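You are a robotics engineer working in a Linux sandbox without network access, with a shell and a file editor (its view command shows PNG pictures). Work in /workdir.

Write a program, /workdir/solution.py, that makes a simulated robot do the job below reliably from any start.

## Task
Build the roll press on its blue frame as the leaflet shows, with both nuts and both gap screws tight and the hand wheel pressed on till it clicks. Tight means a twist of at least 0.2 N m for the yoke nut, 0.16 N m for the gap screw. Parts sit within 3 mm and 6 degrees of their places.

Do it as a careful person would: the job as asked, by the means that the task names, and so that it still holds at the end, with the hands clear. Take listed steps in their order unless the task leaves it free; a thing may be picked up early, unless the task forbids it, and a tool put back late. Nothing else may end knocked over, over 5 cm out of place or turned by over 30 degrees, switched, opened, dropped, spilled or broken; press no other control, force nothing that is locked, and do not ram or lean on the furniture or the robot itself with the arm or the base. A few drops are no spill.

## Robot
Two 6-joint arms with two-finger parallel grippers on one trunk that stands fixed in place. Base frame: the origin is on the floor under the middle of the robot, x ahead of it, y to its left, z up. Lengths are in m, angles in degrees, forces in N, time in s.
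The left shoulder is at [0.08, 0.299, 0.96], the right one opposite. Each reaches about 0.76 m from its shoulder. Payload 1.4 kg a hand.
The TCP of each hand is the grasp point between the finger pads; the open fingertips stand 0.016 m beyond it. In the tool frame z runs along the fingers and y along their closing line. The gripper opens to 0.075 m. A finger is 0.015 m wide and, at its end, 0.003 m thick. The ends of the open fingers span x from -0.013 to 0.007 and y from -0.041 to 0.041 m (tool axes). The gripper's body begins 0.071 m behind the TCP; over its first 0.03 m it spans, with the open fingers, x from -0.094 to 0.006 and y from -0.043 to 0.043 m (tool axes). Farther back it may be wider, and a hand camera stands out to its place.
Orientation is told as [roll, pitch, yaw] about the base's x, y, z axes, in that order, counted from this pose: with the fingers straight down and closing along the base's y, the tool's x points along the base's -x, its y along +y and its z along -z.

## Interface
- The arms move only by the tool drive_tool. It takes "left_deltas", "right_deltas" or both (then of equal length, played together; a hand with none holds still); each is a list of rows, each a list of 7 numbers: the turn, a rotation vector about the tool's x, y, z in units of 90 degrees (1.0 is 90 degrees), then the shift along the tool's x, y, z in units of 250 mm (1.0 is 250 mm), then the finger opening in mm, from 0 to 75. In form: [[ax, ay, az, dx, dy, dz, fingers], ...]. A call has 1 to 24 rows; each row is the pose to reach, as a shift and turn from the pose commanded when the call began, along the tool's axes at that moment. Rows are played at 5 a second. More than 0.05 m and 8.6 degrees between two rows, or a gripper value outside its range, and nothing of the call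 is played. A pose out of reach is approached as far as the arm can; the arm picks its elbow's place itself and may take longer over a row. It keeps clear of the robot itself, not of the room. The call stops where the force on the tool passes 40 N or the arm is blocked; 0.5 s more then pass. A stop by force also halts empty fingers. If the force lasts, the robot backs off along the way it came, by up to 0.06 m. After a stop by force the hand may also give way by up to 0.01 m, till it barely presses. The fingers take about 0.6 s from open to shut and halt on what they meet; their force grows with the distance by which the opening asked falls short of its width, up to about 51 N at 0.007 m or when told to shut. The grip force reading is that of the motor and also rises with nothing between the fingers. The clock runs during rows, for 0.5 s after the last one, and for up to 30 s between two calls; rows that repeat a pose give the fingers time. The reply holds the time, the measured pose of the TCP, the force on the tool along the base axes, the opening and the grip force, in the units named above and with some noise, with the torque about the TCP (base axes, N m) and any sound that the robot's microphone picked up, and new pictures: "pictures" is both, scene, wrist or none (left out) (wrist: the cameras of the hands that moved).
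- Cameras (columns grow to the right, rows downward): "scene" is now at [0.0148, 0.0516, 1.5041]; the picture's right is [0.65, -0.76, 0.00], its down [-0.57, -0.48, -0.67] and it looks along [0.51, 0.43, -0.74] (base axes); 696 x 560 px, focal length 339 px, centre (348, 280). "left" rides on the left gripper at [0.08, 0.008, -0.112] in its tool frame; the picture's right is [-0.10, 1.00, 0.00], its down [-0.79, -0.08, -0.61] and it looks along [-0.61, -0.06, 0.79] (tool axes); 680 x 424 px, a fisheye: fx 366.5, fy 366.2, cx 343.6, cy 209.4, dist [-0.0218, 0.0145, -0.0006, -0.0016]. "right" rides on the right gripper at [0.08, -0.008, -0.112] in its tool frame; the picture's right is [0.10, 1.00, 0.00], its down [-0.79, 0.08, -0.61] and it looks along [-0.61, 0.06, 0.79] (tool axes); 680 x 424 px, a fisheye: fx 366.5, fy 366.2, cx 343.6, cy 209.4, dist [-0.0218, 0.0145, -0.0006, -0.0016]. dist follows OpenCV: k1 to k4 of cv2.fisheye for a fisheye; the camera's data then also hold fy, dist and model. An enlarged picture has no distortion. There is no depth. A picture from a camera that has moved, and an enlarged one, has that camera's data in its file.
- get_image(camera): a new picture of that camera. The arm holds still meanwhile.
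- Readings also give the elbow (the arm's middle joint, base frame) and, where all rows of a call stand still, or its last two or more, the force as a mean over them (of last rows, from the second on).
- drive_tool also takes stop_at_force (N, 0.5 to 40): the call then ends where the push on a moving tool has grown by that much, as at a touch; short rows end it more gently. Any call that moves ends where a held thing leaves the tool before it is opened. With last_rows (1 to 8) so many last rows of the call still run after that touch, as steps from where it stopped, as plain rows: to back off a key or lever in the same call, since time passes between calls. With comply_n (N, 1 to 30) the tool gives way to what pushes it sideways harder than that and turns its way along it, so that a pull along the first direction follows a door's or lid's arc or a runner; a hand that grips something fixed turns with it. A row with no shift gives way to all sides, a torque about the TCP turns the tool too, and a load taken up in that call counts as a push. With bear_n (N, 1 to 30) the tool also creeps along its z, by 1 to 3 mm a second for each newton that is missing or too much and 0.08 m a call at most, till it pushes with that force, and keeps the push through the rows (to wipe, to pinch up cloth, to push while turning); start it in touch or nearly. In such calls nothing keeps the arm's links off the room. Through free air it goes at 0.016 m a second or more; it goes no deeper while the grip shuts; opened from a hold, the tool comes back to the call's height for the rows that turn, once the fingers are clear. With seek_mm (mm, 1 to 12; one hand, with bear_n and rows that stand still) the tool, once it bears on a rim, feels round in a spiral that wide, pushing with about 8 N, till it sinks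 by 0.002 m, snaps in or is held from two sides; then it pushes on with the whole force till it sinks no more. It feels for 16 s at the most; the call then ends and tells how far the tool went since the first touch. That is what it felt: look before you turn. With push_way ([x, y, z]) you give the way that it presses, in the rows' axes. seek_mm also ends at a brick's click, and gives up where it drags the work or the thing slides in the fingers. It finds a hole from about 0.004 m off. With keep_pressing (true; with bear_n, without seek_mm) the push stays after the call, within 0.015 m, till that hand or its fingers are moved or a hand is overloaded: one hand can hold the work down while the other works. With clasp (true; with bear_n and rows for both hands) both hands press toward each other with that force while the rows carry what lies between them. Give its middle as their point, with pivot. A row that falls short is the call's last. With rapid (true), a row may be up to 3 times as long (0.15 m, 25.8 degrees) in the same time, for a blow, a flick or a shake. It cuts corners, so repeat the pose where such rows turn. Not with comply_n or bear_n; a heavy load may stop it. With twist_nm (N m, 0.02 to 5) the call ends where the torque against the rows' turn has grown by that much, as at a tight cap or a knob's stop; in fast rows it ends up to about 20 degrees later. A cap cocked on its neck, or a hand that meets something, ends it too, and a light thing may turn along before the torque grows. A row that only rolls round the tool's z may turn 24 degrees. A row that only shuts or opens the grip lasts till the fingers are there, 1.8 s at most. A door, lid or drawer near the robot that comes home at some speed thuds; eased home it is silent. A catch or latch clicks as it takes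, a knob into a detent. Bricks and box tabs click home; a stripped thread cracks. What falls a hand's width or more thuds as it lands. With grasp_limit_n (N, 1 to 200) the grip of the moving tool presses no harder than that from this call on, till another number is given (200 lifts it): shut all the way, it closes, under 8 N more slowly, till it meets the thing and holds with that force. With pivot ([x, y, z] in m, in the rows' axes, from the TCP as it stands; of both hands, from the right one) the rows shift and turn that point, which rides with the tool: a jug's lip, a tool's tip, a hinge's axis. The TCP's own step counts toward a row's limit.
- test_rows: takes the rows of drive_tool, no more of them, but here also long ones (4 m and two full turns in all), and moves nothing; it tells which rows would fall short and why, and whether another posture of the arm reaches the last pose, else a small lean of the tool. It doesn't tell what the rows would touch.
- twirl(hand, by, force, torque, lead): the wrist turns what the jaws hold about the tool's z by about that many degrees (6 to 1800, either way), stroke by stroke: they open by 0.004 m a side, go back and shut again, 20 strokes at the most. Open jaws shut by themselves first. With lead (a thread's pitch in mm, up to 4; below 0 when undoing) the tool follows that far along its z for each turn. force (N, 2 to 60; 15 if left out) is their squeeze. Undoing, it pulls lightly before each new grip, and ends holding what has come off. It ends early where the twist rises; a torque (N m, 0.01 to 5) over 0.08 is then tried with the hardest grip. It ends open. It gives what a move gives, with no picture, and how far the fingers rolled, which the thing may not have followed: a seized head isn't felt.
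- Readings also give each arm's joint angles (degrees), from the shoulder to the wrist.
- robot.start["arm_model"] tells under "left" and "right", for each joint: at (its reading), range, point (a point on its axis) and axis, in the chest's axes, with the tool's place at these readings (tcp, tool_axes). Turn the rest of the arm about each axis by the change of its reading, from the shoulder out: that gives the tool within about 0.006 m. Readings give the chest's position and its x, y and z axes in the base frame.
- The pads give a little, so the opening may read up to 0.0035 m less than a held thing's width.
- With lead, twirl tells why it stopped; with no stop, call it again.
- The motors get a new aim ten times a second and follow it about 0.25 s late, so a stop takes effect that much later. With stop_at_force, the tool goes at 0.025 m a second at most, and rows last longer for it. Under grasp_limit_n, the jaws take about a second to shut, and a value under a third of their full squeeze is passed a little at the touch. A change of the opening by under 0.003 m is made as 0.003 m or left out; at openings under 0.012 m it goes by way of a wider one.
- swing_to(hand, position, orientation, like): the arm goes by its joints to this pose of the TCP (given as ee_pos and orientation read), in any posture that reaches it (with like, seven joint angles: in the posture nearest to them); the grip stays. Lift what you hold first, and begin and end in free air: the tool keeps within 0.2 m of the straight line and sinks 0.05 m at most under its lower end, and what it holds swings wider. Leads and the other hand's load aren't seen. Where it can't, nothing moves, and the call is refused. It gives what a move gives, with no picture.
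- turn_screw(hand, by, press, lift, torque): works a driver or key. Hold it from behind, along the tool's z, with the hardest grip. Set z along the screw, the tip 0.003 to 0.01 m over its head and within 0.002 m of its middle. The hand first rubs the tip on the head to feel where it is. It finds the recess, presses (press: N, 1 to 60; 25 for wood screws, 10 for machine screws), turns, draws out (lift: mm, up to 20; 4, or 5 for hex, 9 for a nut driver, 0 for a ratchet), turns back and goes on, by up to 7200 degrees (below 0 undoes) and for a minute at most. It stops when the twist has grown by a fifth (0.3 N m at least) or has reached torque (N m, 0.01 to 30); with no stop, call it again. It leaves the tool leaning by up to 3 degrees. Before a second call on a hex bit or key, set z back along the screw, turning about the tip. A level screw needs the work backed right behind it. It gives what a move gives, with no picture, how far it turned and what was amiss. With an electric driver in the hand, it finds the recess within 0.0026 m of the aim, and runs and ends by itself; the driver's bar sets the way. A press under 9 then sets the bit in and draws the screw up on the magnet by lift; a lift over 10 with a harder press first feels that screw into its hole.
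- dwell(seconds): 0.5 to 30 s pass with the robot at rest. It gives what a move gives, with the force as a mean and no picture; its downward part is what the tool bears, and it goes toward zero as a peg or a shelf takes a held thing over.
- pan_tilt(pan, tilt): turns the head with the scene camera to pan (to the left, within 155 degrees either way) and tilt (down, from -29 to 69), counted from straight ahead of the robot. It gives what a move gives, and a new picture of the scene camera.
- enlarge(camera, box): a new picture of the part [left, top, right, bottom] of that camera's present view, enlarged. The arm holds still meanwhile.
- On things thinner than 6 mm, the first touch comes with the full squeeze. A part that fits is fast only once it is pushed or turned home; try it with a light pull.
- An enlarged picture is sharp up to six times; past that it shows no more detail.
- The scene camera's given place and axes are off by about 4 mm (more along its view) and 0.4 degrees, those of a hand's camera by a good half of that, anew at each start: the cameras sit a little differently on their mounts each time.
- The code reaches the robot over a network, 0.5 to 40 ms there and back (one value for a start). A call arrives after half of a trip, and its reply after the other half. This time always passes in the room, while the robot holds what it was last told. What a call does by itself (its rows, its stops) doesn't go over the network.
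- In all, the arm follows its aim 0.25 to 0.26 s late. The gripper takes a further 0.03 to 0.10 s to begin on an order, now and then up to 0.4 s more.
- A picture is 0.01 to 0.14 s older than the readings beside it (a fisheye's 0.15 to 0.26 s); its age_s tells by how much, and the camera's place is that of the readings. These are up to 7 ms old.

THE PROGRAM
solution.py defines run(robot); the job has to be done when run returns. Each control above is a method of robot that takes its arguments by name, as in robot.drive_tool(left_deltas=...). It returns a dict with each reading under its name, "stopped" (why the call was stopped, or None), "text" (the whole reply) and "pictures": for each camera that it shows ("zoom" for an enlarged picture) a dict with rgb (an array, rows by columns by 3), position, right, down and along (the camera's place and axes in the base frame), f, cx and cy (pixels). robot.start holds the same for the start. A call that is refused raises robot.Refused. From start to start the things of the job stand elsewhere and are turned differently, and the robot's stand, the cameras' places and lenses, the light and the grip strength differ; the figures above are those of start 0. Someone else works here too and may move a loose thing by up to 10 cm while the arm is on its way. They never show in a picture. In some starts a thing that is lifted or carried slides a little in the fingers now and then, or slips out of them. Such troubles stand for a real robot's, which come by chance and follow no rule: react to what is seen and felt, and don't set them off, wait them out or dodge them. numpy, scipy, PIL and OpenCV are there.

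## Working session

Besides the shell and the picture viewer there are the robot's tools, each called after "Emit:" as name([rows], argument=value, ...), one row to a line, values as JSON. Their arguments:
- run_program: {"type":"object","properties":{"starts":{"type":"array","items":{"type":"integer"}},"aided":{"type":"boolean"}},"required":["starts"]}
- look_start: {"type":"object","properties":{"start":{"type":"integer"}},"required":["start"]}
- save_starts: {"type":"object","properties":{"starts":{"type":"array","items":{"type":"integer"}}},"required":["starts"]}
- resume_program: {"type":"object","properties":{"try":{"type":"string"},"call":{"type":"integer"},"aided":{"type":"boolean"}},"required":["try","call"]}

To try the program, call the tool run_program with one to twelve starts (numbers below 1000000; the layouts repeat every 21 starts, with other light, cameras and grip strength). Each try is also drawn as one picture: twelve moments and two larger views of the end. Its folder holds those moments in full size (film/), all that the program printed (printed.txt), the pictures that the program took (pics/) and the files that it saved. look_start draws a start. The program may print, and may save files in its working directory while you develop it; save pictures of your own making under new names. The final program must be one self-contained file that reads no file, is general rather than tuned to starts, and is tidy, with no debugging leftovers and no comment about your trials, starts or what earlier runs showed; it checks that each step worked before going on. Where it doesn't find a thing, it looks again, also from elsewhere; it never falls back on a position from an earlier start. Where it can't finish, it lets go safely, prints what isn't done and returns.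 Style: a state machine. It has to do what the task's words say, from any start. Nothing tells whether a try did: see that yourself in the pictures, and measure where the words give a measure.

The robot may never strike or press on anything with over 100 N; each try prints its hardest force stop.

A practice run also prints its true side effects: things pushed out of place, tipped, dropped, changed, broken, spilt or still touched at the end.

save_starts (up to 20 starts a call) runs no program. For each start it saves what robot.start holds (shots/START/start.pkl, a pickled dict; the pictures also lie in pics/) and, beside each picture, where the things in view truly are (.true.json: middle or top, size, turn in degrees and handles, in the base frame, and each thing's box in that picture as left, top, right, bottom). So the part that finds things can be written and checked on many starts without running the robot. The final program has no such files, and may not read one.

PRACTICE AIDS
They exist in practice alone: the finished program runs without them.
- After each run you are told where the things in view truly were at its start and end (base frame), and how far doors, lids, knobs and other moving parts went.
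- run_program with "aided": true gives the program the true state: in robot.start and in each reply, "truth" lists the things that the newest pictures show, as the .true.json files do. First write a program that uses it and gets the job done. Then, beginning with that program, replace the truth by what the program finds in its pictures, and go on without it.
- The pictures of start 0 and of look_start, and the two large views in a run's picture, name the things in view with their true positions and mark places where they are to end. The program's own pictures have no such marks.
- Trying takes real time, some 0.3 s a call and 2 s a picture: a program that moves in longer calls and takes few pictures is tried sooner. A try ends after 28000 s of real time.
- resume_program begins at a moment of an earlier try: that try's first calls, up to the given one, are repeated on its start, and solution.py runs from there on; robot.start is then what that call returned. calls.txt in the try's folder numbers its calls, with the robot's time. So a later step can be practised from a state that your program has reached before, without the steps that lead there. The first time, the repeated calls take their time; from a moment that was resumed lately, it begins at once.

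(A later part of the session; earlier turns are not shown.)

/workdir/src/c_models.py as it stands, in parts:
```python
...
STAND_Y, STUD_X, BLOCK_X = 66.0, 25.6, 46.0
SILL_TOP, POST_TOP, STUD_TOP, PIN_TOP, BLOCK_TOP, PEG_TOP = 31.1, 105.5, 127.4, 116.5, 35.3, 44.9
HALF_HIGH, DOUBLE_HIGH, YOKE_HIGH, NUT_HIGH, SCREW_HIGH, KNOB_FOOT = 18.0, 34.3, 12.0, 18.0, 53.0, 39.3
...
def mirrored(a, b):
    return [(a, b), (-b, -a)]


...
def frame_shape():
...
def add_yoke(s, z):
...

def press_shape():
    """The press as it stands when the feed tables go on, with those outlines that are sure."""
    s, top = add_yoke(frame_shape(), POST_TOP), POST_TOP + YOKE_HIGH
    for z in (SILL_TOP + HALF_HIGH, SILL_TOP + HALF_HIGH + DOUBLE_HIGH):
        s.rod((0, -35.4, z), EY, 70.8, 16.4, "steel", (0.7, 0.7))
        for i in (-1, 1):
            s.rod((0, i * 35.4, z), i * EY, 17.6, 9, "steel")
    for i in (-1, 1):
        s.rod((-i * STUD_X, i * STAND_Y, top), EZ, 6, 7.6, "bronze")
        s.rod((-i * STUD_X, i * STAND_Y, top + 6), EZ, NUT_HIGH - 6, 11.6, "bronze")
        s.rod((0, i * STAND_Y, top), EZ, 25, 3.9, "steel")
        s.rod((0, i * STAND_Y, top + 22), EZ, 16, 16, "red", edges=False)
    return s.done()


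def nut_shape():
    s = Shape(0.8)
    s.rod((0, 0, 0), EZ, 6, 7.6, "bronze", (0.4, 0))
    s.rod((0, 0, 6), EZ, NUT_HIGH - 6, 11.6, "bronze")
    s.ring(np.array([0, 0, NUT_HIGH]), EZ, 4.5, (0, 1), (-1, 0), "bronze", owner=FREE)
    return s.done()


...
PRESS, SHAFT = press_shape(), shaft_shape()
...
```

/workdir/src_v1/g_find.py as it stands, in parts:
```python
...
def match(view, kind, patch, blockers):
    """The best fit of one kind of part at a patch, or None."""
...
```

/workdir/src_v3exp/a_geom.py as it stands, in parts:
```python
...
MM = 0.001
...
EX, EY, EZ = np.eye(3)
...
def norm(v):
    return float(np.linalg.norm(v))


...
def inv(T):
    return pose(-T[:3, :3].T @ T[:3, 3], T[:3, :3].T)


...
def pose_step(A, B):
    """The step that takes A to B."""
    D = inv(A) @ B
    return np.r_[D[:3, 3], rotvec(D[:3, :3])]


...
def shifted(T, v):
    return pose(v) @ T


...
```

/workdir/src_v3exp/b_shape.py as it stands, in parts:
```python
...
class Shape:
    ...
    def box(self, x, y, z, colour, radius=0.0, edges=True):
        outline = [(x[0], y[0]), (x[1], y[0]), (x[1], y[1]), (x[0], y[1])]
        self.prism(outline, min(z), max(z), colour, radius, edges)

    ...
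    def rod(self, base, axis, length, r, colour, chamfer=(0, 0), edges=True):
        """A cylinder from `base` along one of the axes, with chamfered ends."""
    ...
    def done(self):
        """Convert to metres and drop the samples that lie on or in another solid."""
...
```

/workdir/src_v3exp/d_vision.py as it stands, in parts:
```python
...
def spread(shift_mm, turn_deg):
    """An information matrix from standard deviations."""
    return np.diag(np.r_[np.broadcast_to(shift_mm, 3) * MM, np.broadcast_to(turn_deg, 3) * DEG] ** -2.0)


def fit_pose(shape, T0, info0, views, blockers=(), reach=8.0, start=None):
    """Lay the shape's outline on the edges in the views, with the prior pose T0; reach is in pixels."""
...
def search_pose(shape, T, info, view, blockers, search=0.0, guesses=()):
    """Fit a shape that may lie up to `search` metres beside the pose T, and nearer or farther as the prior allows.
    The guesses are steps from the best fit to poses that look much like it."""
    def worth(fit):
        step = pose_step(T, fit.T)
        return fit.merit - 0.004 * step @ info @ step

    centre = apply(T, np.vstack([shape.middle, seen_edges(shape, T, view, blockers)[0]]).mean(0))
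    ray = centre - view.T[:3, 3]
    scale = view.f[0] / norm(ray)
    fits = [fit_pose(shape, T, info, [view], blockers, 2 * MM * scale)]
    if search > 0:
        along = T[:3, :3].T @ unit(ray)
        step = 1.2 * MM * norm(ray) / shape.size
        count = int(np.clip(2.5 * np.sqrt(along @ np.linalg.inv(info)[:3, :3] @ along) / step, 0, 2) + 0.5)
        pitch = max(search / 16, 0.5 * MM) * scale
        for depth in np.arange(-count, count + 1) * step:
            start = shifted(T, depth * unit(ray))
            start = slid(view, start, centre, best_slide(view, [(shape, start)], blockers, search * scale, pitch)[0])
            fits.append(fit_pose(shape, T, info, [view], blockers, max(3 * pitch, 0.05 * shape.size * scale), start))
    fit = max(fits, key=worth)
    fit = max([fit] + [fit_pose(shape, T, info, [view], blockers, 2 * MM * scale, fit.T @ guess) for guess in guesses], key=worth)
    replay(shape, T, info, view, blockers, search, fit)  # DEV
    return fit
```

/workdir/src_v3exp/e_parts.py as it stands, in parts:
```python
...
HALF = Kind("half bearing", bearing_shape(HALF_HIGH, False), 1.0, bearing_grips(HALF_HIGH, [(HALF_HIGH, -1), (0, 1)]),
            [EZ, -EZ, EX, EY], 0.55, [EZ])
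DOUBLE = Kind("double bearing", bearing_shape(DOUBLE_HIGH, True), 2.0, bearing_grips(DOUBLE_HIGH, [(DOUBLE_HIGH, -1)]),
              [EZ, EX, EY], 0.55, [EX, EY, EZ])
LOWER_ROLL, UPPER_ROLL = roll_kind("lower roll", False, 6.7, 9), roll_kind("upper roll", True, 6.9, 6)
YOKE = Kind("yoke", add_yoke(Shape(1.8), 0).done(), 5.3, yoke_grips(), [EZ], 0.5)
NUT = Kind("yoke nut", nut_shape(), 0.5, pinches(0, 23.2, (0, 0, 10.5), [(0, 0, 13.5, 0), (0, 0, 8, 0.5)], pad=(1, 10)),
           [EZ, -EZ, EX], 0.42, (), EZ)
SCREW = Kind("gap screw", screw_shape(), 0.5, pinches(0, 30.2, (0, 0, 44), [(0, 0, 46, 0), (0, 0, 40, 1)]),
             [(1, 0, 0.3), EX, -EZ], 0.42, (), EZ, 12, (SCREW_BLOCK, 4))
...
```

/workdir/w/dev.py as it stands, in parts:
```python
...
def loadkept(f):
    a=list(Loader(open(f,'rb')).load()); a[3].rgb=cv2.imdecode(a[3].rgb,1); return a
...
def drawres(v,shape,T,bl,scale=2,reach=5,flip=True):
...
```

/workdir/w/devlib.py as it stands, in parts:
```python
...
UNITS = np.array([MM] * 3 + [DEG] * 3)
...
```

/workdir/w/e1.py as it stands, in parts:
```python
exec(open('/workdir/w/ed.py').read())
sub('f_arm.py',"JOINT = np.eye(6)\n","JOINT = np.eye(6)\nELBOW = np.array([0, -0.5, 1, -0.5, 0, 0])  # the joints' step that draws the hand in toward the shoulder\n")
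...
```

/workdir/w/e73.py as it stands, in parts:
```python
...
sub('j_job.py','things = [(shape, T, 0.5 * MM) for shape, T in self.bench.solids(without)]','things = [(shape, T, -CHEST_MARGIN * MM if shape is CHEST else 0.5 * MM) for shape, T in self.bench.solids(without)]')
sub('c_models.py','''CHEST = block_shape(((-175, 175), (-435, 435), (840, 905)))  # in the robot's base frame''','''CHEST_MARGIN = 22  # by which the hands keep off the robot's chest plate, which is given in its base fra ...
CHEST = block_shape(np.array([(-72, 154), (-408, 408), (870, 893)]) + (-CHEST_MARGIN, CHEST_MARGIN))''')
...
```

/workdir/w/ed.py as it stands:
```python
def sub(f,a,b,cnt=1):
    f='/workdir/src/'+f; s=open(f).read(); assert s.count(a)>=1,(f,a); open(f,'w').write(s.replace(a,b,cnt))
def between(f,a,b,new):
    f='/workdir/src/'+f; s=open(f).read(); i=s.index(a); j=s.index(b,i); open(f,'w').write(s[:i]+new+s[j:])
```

View /workdir/w/m1.png

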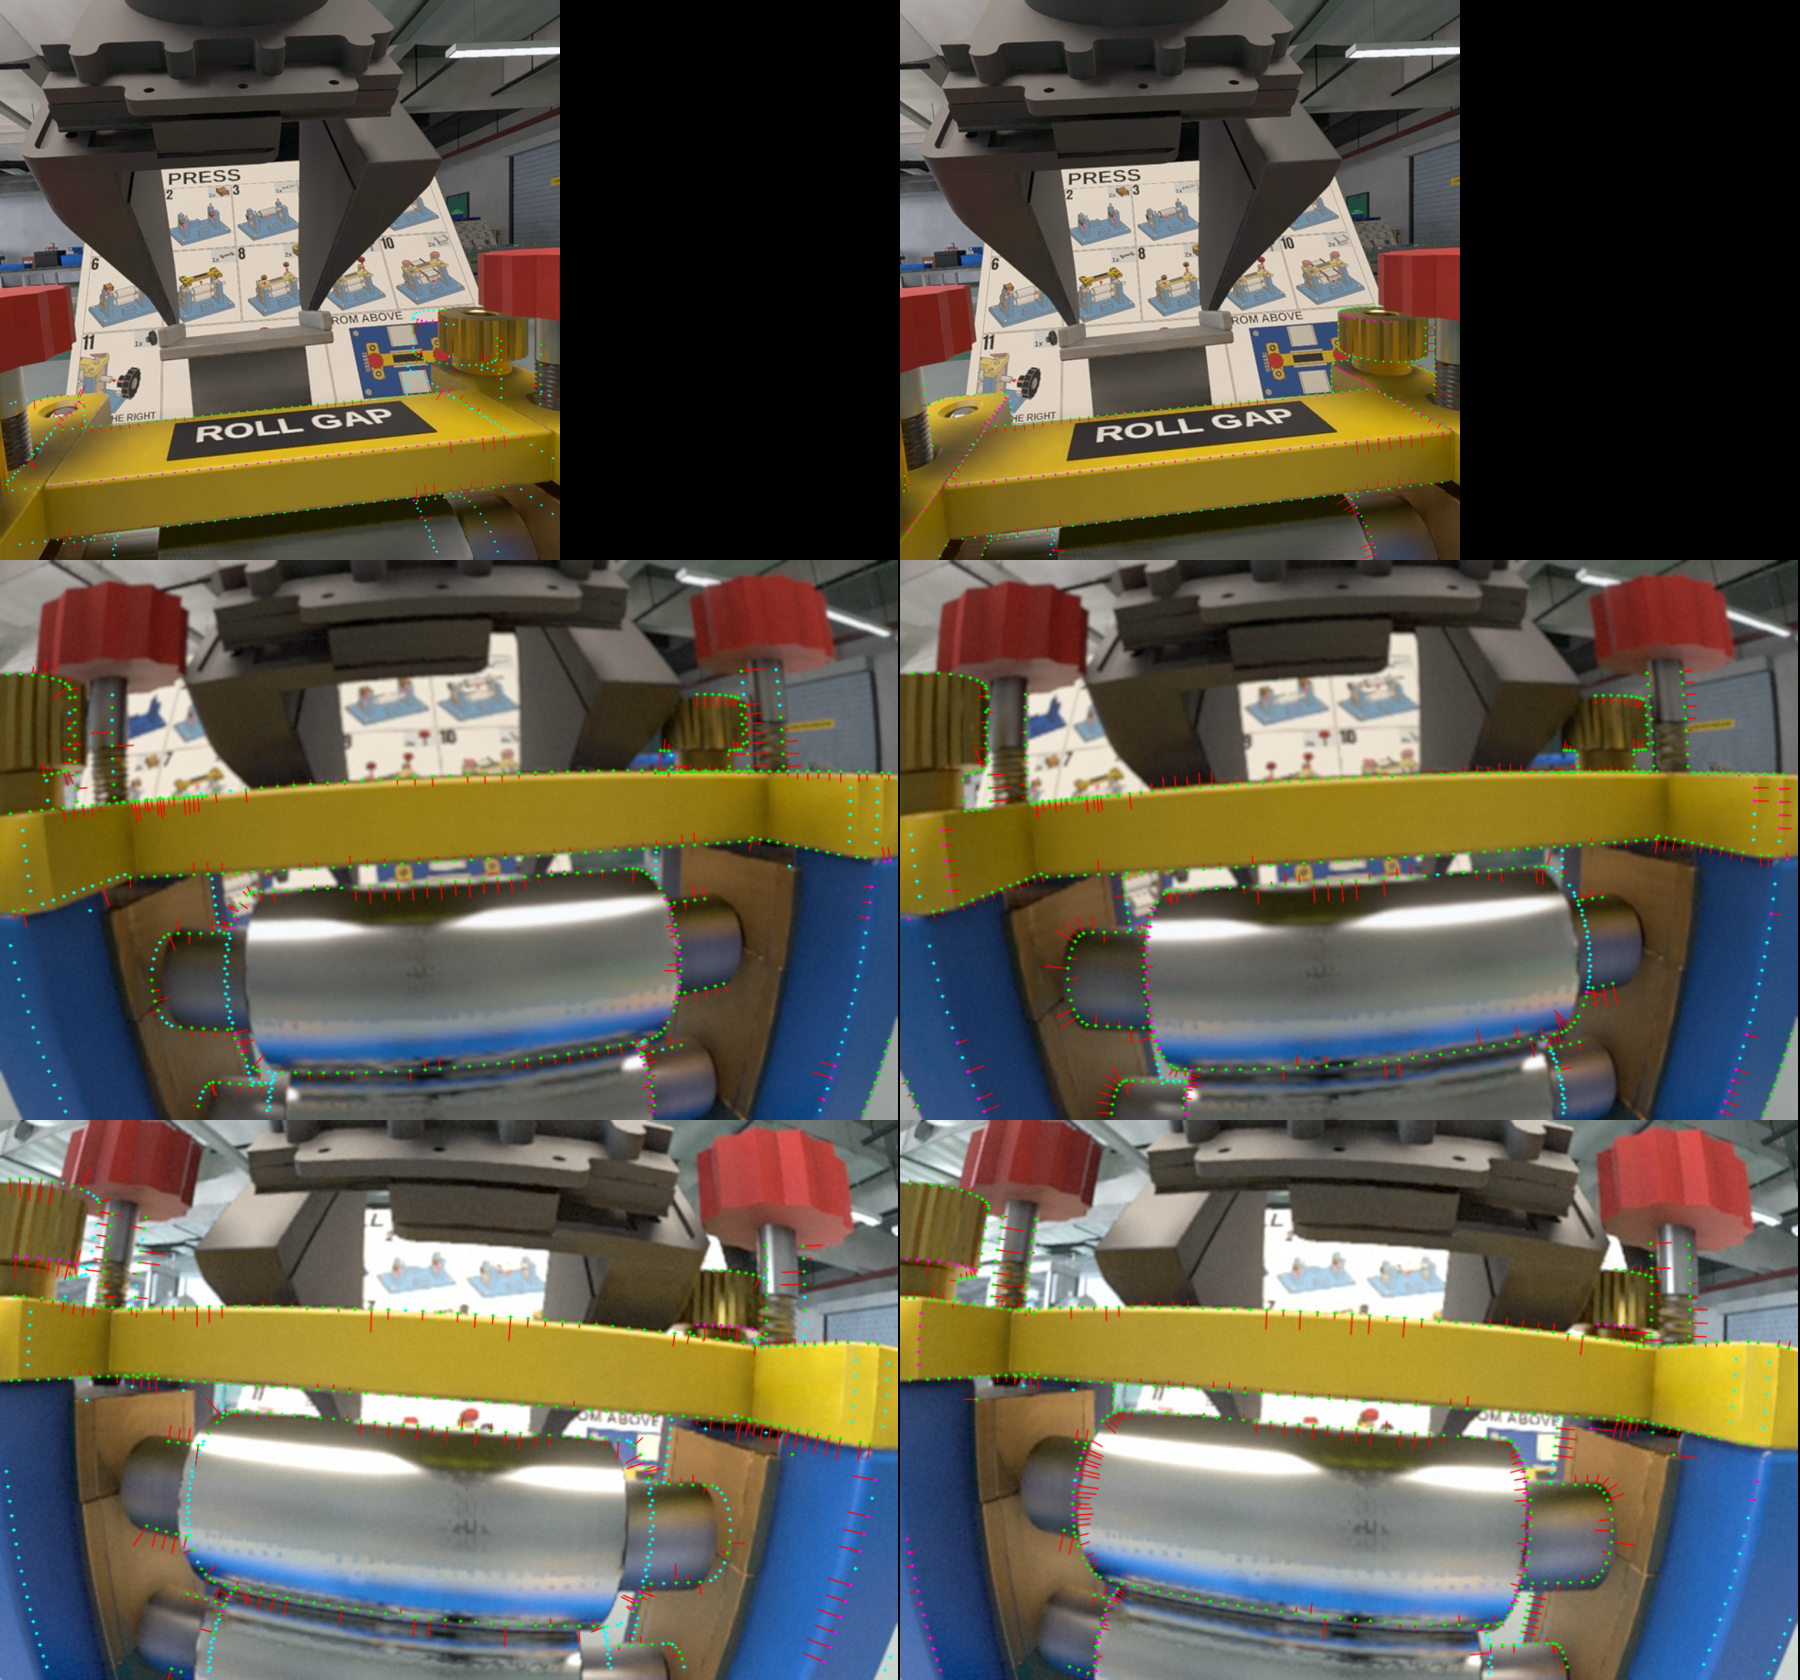

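```bash
cd /workdir && export OMP_NUM_THREADS=1 && cat > w/t94.py <<'E'
import sys; args=sys.argv[1:]; sys.argv=sys.argv[:1]
exec(open('/workdir/w/t91.py').read())
P0=dict(bl=35.0,br=16.4,ch=0.7,z1=49.1,z2=83.4,sr=9.0,fx=19.7,fy=53.5,ft=101.4,nr=11.6,nb=7.6,nz=6,nh=18,sh=3.9,yz=105.5)
def mk(bl,br,ch,z1,z2,sr,fx,fy,ft,nr,nb,nz,nh,sh,yz):
    s, top = add_yoke(frame_shape(), yz), yz + YOKE_HIGH
    for z in (z1,z2):
        s.rod((0, -bl, z), EY, 2*bl, br, "steel", (ch, ch))
        for i in (-1, 1): s.rod((0, i * bl, z), i * EY, fy-bl, sr, "steel")
    for y in mirrored(fy,56.8): s.box((-fx,fx),y,(SILL_TOP,ft),"bronze",0.25)
    for i in (-1, 1):
        s.rod((-i * STUD_X, i * STAND_Y, top), EZ, nz, nb, "bronze")
        s.rod((-i * STUD_X, i * STAND_Y, top + nz), EZ, nh - nz, nr, "bronze")
        s.rod((0, i * STAND_Y, top), EZ, 25, sh, "steel")
        s.rod((0, i * STAND_Y, top + 22), EZ, 16, 16, "red", edges=False)
    return s.done()
def oth(bl): return [b for b in bl if b[0] not in [k.shape for k in (HALF,DOUBLE,LOWER_ROLL,UPPER_ROLL,NUT,SCREW,YOKE)]]
L="222:991,997 223:890,898 224:976,1000 225:1002,1012 226:1045,1054 229:1123,1145 234:1233,1240 235:1022,1029 237:1043 260:936,945".split()
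D=[]; S=mk(**P0)
for a in L:
    r,ns=a.split(':')
    for n in ns.split(','):
        shape,T,info,v,bl,search,fit=loadkept(glob.glob(f'/workdir/runs/045_start{r}/k{int(n):04d}_frame.pkl')[0])
        loose=np.linalg.inv(np.linalg.inv(info)+np.linalg.inv(spread(3,0.1))); bl=oth(bl)
        f=max([search_pose(S,shifted(T,d*MM*EX),loose,v,bl,8*MM) for d in (-4.5,0,4.5,9)],key=lambda f:f.merit)
        D.append([v,bl,T,loose,f.T,r+':'+n])
def score(P,keep=False):
    S=mk(**P); t=[]
    for d in D:
        v,bl,T,loose,T1,_=d; f=fit_pose(S,T,loose,[v],bl,5.0,T1); t.append(f.merit)
        if keep: d[4]=f.T
    return np.mean(t)
P=dict(P0); print(score(P,True),flush=True)
for k in args:
    vals=P[k]+np.array([-0.9,-0.6,-0.3,0,0.3,0.6,0.9]); sc=[score({**P,k:x}) if x>0 else 0 for x in vals]
    P[k]=float(vals[int(np.argmax(sc))]); score(P,True); print(k,round(P[k],2),(np.array(sc)*100).round(1),flush=True)
print(P)
E
(timeout 560 python3 w/t94.py bl ch br z2 z1 sr bl > /tmp/a.txt &) ; timeout 560 python3 w/t94.py fx fy ft nr nb nz nh sh yz > /tmp/b.txt; sleep 5; cat /tmp/a.txt /tmp/b.txt
```

```text
0.49179587188608626
bl 34.4 [48.9 49.7 49.5 49.  47.9 47.1 46.4]
ch 0.4 [ 0.  50.2 50.5 49.9 49.  48.1 47.7]
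br 16.4 [48.2 49.8 50.3 50.4 50.3 49.  48.7]
z2 83.4 [49.6 50.4 50.2 50.5 50.  49.1 48. ]
z1 49.1 [50.3 50.3 50.4 50.5 50.5 50.4 50.5]
sr 9.9 [49.3 49.6 49.8 50.5 50.7 50.8 51. ]
bl 34.1 [48.3 49.4 51.1 51.  49.9 48.7 47.3]
{'bl': 34.1, 'br': 16.4, 'ch': 0.39999999999999997, 'z1': 49.1, 'z2': 83.4, 'sr': 9.9, 'fx': 19.7, 'fy': 53.5, 'ft': 101.4, 'nr': 11.6, 'nb': 7.6, 'nz': 6, 'nh': 18, 'sh': 3.9, 'yz': 105.5}
0.49179587188608626
fx 19.7 [48.7 48.7 49.  49.  48.9 48.6 48.1]
fy 53.8 [48.  48.2 48.6 49.  49.4 49.4 48.8]
ft 101.4 [47.6 48.2 49.1 49.4 48.8 48.3 48.3]
nr 11.6 [47.6 48.2 49.  49.4 49.4 49.  47.7]
nb 7.9 [49.3 49.3 49.3 49.4 49.6 49.5 49.4]
nz 6.0 [47.8 48.1 49.3 49.5 48.3 47.6 47.5]
nh 18.0 [47.4 47.7 48.3 49.5 49.  47.7 47.3]
sh 3.6 [49.6 49.7 49.8 49.6 49.3 49.  48.6]
yz 105.5 [38.8 43.2 48.2 49.9 49.7 47.7 40.9]
{'bl': 35.0, 'br': 16.4, 'ch': 0.7, 'z1': 49.1, 'z2': 83.4, 'sr': 9.0, 'fx': 19.7, 'fy': 53.8, 'ft': 101.4, 'nr': 11.6, 'nb': 7.8999999999999995, 'nz': 6.0, 'nh': 18.0, 'sh': 3.6, 'yz': 105.5}
```

```bash
cd /workdir && export OMP_NUM_THREADS=1 && cat w/ed.py && python3 - <<'E'
exec(open('/workdir/w/ed.py').read())
between('c_models.py','def press_shape():','def nut_shape():','''def press_shape():
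    """The press as it stands when the feed tables go on, with those outlines that are sure."""
    s, top = add_yoke(frame_shape(), POST_TOP), POST_TOP + YOKE_HIGH
    for z in (SILL_TOP + HALF_HIGH, SILL_TOP + HALF_HIGH + DOUBLE_HIGH):
        s.rod((0, -34, z), EY, 68, 16.4, "steel", (0.45, 0.45))
        for i in (-1, 1):
            s.rod((0, i * 34, z), i * EY, 20, 9.7, "steel")
    for y in mirrored(53.9, 56.8):
        s.box((-19.7, 19.7), y, (SILL_TOP, SILL_TOP + 2 * HALF_HIGH + DOUBLE_HIGH), "bronze", 0.25)
    for i in (-1, 1):
        s.rod((-i * STUD_X, i * STAND_Y, top), EZ, 6, 7.8, "bronze")
        s.rod((-i * STUD_X, i * STAND_Y, top + 6), EZ, NUT_HIGH - 6, 11.6, "bronze")
        s.rod((0, i * STAND_Y, top), EZ, 25, 3.7, "steel")
        s.rod((0, i * STAND_Y, top + 22), EZ, 16, 16, "red", edges=False)
    return s.done()


''')
sub('d_vision.py','''        step = 1.2 * MM * norm(ray) / shape.size
        count = int(np.clip(2.5 * np.sqrt(along @ np.linalg.inv(info)[:3, :3] @ along) / step, 0, 2) + 0.5)
''','''        doubt = np.sqrt(along @ np.linalg.inv(info)[:3, :3] @ along)
        step = max(1.2 * MM * norm(ray) / shape.size, min(doubt, 3.5 * MM))
        count = int(np.clip(2.5 * doubt / step, 0, 2) + 0.5)
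''')
E
sed -n '/def press_shape/,/def nut_shape/p' src/c_models.py | tail -6
cat > w/t92.py <<'E'
import sys; args=sys.argv[1:]; sys.argv=sys.argv[:1]
exec(open('/workdir/w/t91.py').read())
import re
def oth(bl): return [b for b in bl if b[0] not in [k.shape for k in (HALF,DOUBLE,LOWER_ROLL,UPPER_ROLL,NUT,SCREW,YOKE)]]
def best2(shape,T,info,v,bl):
    fs=[search_pose(shape,shifted(T,d*MM*EX),info,v,bl,8*MM) for d in (-6,0,6)]
    return max(fs,key=lambda f:f.merit)
for run in args:
    L=open(f'/workdir/runs/{run}/notes.txt').read().splitlines()
    pl=[(int(re.match(r'\[(\d+)',l).group(1)),l) for l in L if ' plan ' in l]+[(99999,'')]
    for key in ('rear feed table rear','front feed table front'):
      for (a,l),(b,_) in zip(pl,pl[1:]):
        if key in l:
            fs=[f for f in sorted(glob.glob(f'/workdir/runs/{run}/k*_frame.pkl')) if a<int(f.split('/')[-1][1:5])<b]
            if not fs: continue
            for f in fs[:3 if 'rear' in key else 2]:
                shape,T,info,v,bl,search,fit=loadkept(f)
                loose=np.linalg.inv(np.linalg.inv(info)+np.linalg.inv(spread(3,0.1)))
                t=time.time(); s=search_pose(PRESS,T,loose,v,oth(bl),10*MM); t=time.time()-t
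                r=best2(PRESS,T,loose,v,oth(bl))
                print(run[-3:],key[:2],f.split('/')[-1][1:5],'old',round(fit.share,2),'new',round(s.share,2),(pose_step(T,s.T)/UNITS).round(1)[:3],'best',round(r.share,2),(pose_step(s.T,r.T)/UNITS).round(1)[:3],round(t,1),flush=True)
            break
E
(python3 w/t92.py 045_start222 045_start223 045_start224 045_start225 045_start226 045_start228 > /tmp/a.txt &) ; python3 w/t92.py 045_start229 045_start234 045_start235 045_start237 045_start260 > /tmp/b.txt; sleep 15; cat /tmp/a.txt /tmp/b.txt
```

```text
def sub(f,a,b,cnt=1):
    f='/workdir/src/'+f; s=open(f).read(); assert s.count(a)>=1,(f,a); open(f,'w').write(s.replace(a,b,cnt))
def between(f,a,b,new):
    f='/workdir/src/'+f; s=open(f).read(); i=s.index(a); j=s.index(b,i); open(f,'w').write(s[:i]+new+s[j:])
        s.rod((0, i * STAND_Y, top), EZ, 25, 3.7, "steel")
        s.rod((0, i * STAND_Y, top + 22), EZ, 16, 16, "red", edges=False)
    return s.done()


def nut_shape():
222 re 0991 old 0.49 new 0.52 [ 0.6 -0.5  0.3] best 0.53 [-0.3 -0.1  0.1] 1.2
222 re 0997 old 0.67 new 0.49 [-2.1 -2.5 -0.3] best 0.5 [-0. -0. -0.] 1.2
222 re 1000 old 0.6 new 0.54 [-1.5 -2.   0. ] best 0.55 [-0.1 -0.1  0. ] 1.2
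222 fr 1048 old 0.69 new 0.64 [-0.4 -1.1  1.4] best 0.63 [ 0.3 -0.1 -0. ] 1.4
222 fr 1055 old 0.68 new 0.66 [-1.3  2.7  0.2] best 0.66 [0. 0. 0.] 1.3
223 re 0890 old 0.19 new 0.49 [ 2.6 -2.7  1.3] best 0.49 [ 0. -0. -0.] 1.2
223 re 0891 old 0.21 new 0.5 [ 2.6 -2.6  1.3] best 0.5 [-0.  0.  0.] 1.2
223 re 0898 old 0.54 new 0.52 [-0.5  3.6  0.7] best 0.52 [-0.1 -0.  -0. ] 1.3
224 re 0976 old 0.69 new 0.67 [ 0.5 -0.9 -0.4] best 0.67 [0. 0. 0.] 1.0
224 re 0983 old 0.55 new 0.56 [-1.4 -1.  -0.1] best 0.56 [-0. -0. -0.] 1.1
224 re 1000 old 0.62 new 0.62 [-1.1 -0.1  0.6] best 0.62 [0. 0. 0.] 1.0
224 fr 1056 old 0.81 new 0.75 [-0.4 -0.7  1.5] best 0.75 [ 0. -0. -0.] 1.0
224 fr 1063 old 0.75 new 0.67 [-1.   1.4 -0.1] best 0.67 [0. 0. 0.] 1.0
225 re 1002 old 0.45 new 0.38 [ 1.  -2.1  1.7] best 0.41 [ 1.8 -0.4 -0.2] 0.9
225 re 1012 old 0.75 new 0.62 [-2.2  2.2  0.2] best 0.62 [ 0. -0. -0.] 1.0
225 re 1016 old 0.42 new 0.48 [-1.2  1.7  0.2] best 0.48 [-0. -0. -0.] 1.0
225 fr 1046 old 0.74 new 0.69 [-0.7  0.5  1.6] best 0.69 [-0.  0.  0.] 1.1
225 fr 1051 old 0.72 new 0.68 [-0.9  1.4 -0.3] best 0.68 [0. 0. 0.] 1.1
226 re 1045 old 0.5 new 0.44 [ 0.1 -0.6  0.8] best 0.44 [-0.1  0.1  0. ] 0.9
226 re 1054 old 0.54 new 0.5 [ 1.3 -2.5  0.4] best 0.49 [-0.4  0.5  0.1] 1.0
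226 re 1067 old 0.56 new 0.51 [ 1.8 -0.8  0.2] best 0.51 [0.1 0.1 0. ] 0.9
226 fr 1175 old 0.7 new 0.72 [ 0.4 -0.5  2.2] best 0.73 [-0.  0.  0.] 1.0
229 re 1123 old 0.45 new 0.54 [ 2.2 -1.5  1.7] best 0.54 [ 0.2 -0.  -0. ] 1.0
229 re 1130 old 0.66 new 0.64 [-1.8  4.1  0.9] best 0.63 [ 0. -0. -0.] 1.1
229 re 1145 old 0.64 new 0.62 [-0.7  0.  -0.6] best 0.62 [ 0.  0. -0.] 1.2
234 re 1233 old 0.21 new 0.28 [ 1.6 -1.2 -2.4] best 0.48 [4.9 0.  4.5] 1.1
234 re 1234 old 0.36 new 0.5 [ 6.7 -0.9  2.1] best 0.51 [ 0.4  0.1 -0.1] 1.1
234 re 1239 old 0.05 new 0.52 [3.6 3.9 4. ] best 0.52 [-0.1  0.  -0. ] 1.3
234 fr 1712 old 0.66 new 0.62 [-0.4 -1.   1.2] best 0.63 [-0.1  0.   0. ] 1.2
234 fr 1717 old 0.68 new 0.65 [-1.6  2.  -0.1] best 0.65 [ 0. -0. -0.] 1.2
235 re 1022 old 0.42 new 0.32 [ 0.3 -2.1  1.1] best 0.32 [0. 0. 0.] 1.3
235 re 1029 old 0.69 new 0.59 [-2.4  1.7 -0. ] best 0.6 [-0.  0. -0.] 1.2
235 re 1032 old 0.67 new 0.61 [-2.3  1.6  0.1] best 0.61 [ 0.1 -0.   0. ] 0.9
235 fr 1062 old 0.68 new 0.68 [ 0.3 -2.   1.6] best 0.67 [ 0.1 -0.  -0. ] 1.1
235 fr 1067 old 0.69 new 0.66 [-2.4  3.5 -0.1] best 0.66 [ 0.  0. -0.] 1.0
237 re 1043 old 0.49 new 0.7 [ 2.1 -7.8 -0.5] best 0.71 [-0.1  0.   0. ] 0.9
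260 re 0936 old 0.67 new 0.55 [-0.4 -1.   0.6] best 0.55 [ 0.1 -0.1 -0.2] 1.1
260 re 0941 old 0.52 new 0.49 [-1.3  0.5  0.5] best 0.49 [-0. -0. -0.] 1.1
260 re 0945 old 0.5 new 0.45 [-0.7  0.   0.2] best 0.45 [0. 0. 0.] 1.0
260 fr 0995 old 0.72 new 0.67 [-0.9 -0.6 -0.3] best 0.67 [0. 0. 0.] 1.0
260 fr 0999 old 0.7 new 0.65 [ 0.8  2.1 -0.2] best 0.65 [ 0. -0. -0.] 1.1
```

```bash
cd /workdir && export OMP_NUM_THREADS=1 && cat > w/t93.py <<'E'
import sys; args=sys.argv[1:]; sys.argv=sys.argv[:1]
exec(open('/workdir/w/t91.py').read())
def oth(bl): return [b for b in bl if b[0] not in [k.shape for k in (HALF,DOUBLE,LOWER_ROLL,UPPER_ROLL,NUT,SCREW,YOKE)]]
rows=[]
for a in args:
    run,n=a.split(':')
    shape,T,info,v,bl,search,fit=loadkept(glob.glob(f'/workdir/runs/{run}/k{int(n):04d}_frame.pkl')[0])
    loose=np.linalg.inv(np.linalg.inv(info)+np.linalg.inv(spread(3,0.1)))
    r=search_pose(PRESS,T,loose,v,oth(bl),10*MM)
    print(a,(pose_step(T,fit.T)/UNITS).round(2),(pose_step(T,r.T)/UNITS).round(2),np.sqrt(np.diag(np.linalg.inv(info)))/UNITS)
    ims=[drawres(v,PRESS,t,oth(bl),scale=1.4) for t in (fit.T,r.T)]
    ims=[cv2.resize(im,None,fx=560/im.shape[0],fy=560/im.shape[0],interpolation=cv2.INTER_AREA) for im in ims]
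    ims=[cv2.copyMakeBorder(i,0,0,0,900-i.shape[1],0) for i in ims]
    rows.append(np.hstack(ims))
cv2.imwrite('/workdir/w/m1.png',np.vstack(rows))
E
python3 w/t93.py 045_start235:1067,1022 2>/dev/null; python3 w/t93.py 045_start235:1067 045_start235:1022 045_start235:1029
```

```text
045_start235:1067 [-2.12  3.47 -0.14  0.    0.08  0.31] [-2.38  3.52 -0.14 -0.06  0.08  0.07] [1.04 1.63 0.46 0.1  0.16 0.21]
045_start235:1022 [ 2.26 -2.11  1.13  0.19 -0.04 -0.25] [ 0.35 -2.12  1.07  0.09 -0.01 -0.09] [1.69 2.   1.25 0.22 0.21 0.26]
045_start235:1029 [-0.34  0.25  0.26 -0.08 -0.   -0.03] [-2.37  1.69 -0.03 -0.03 -0.1  -0.1 ] [1.25 1.72 0.74 0.16 0.2  0.25]
```

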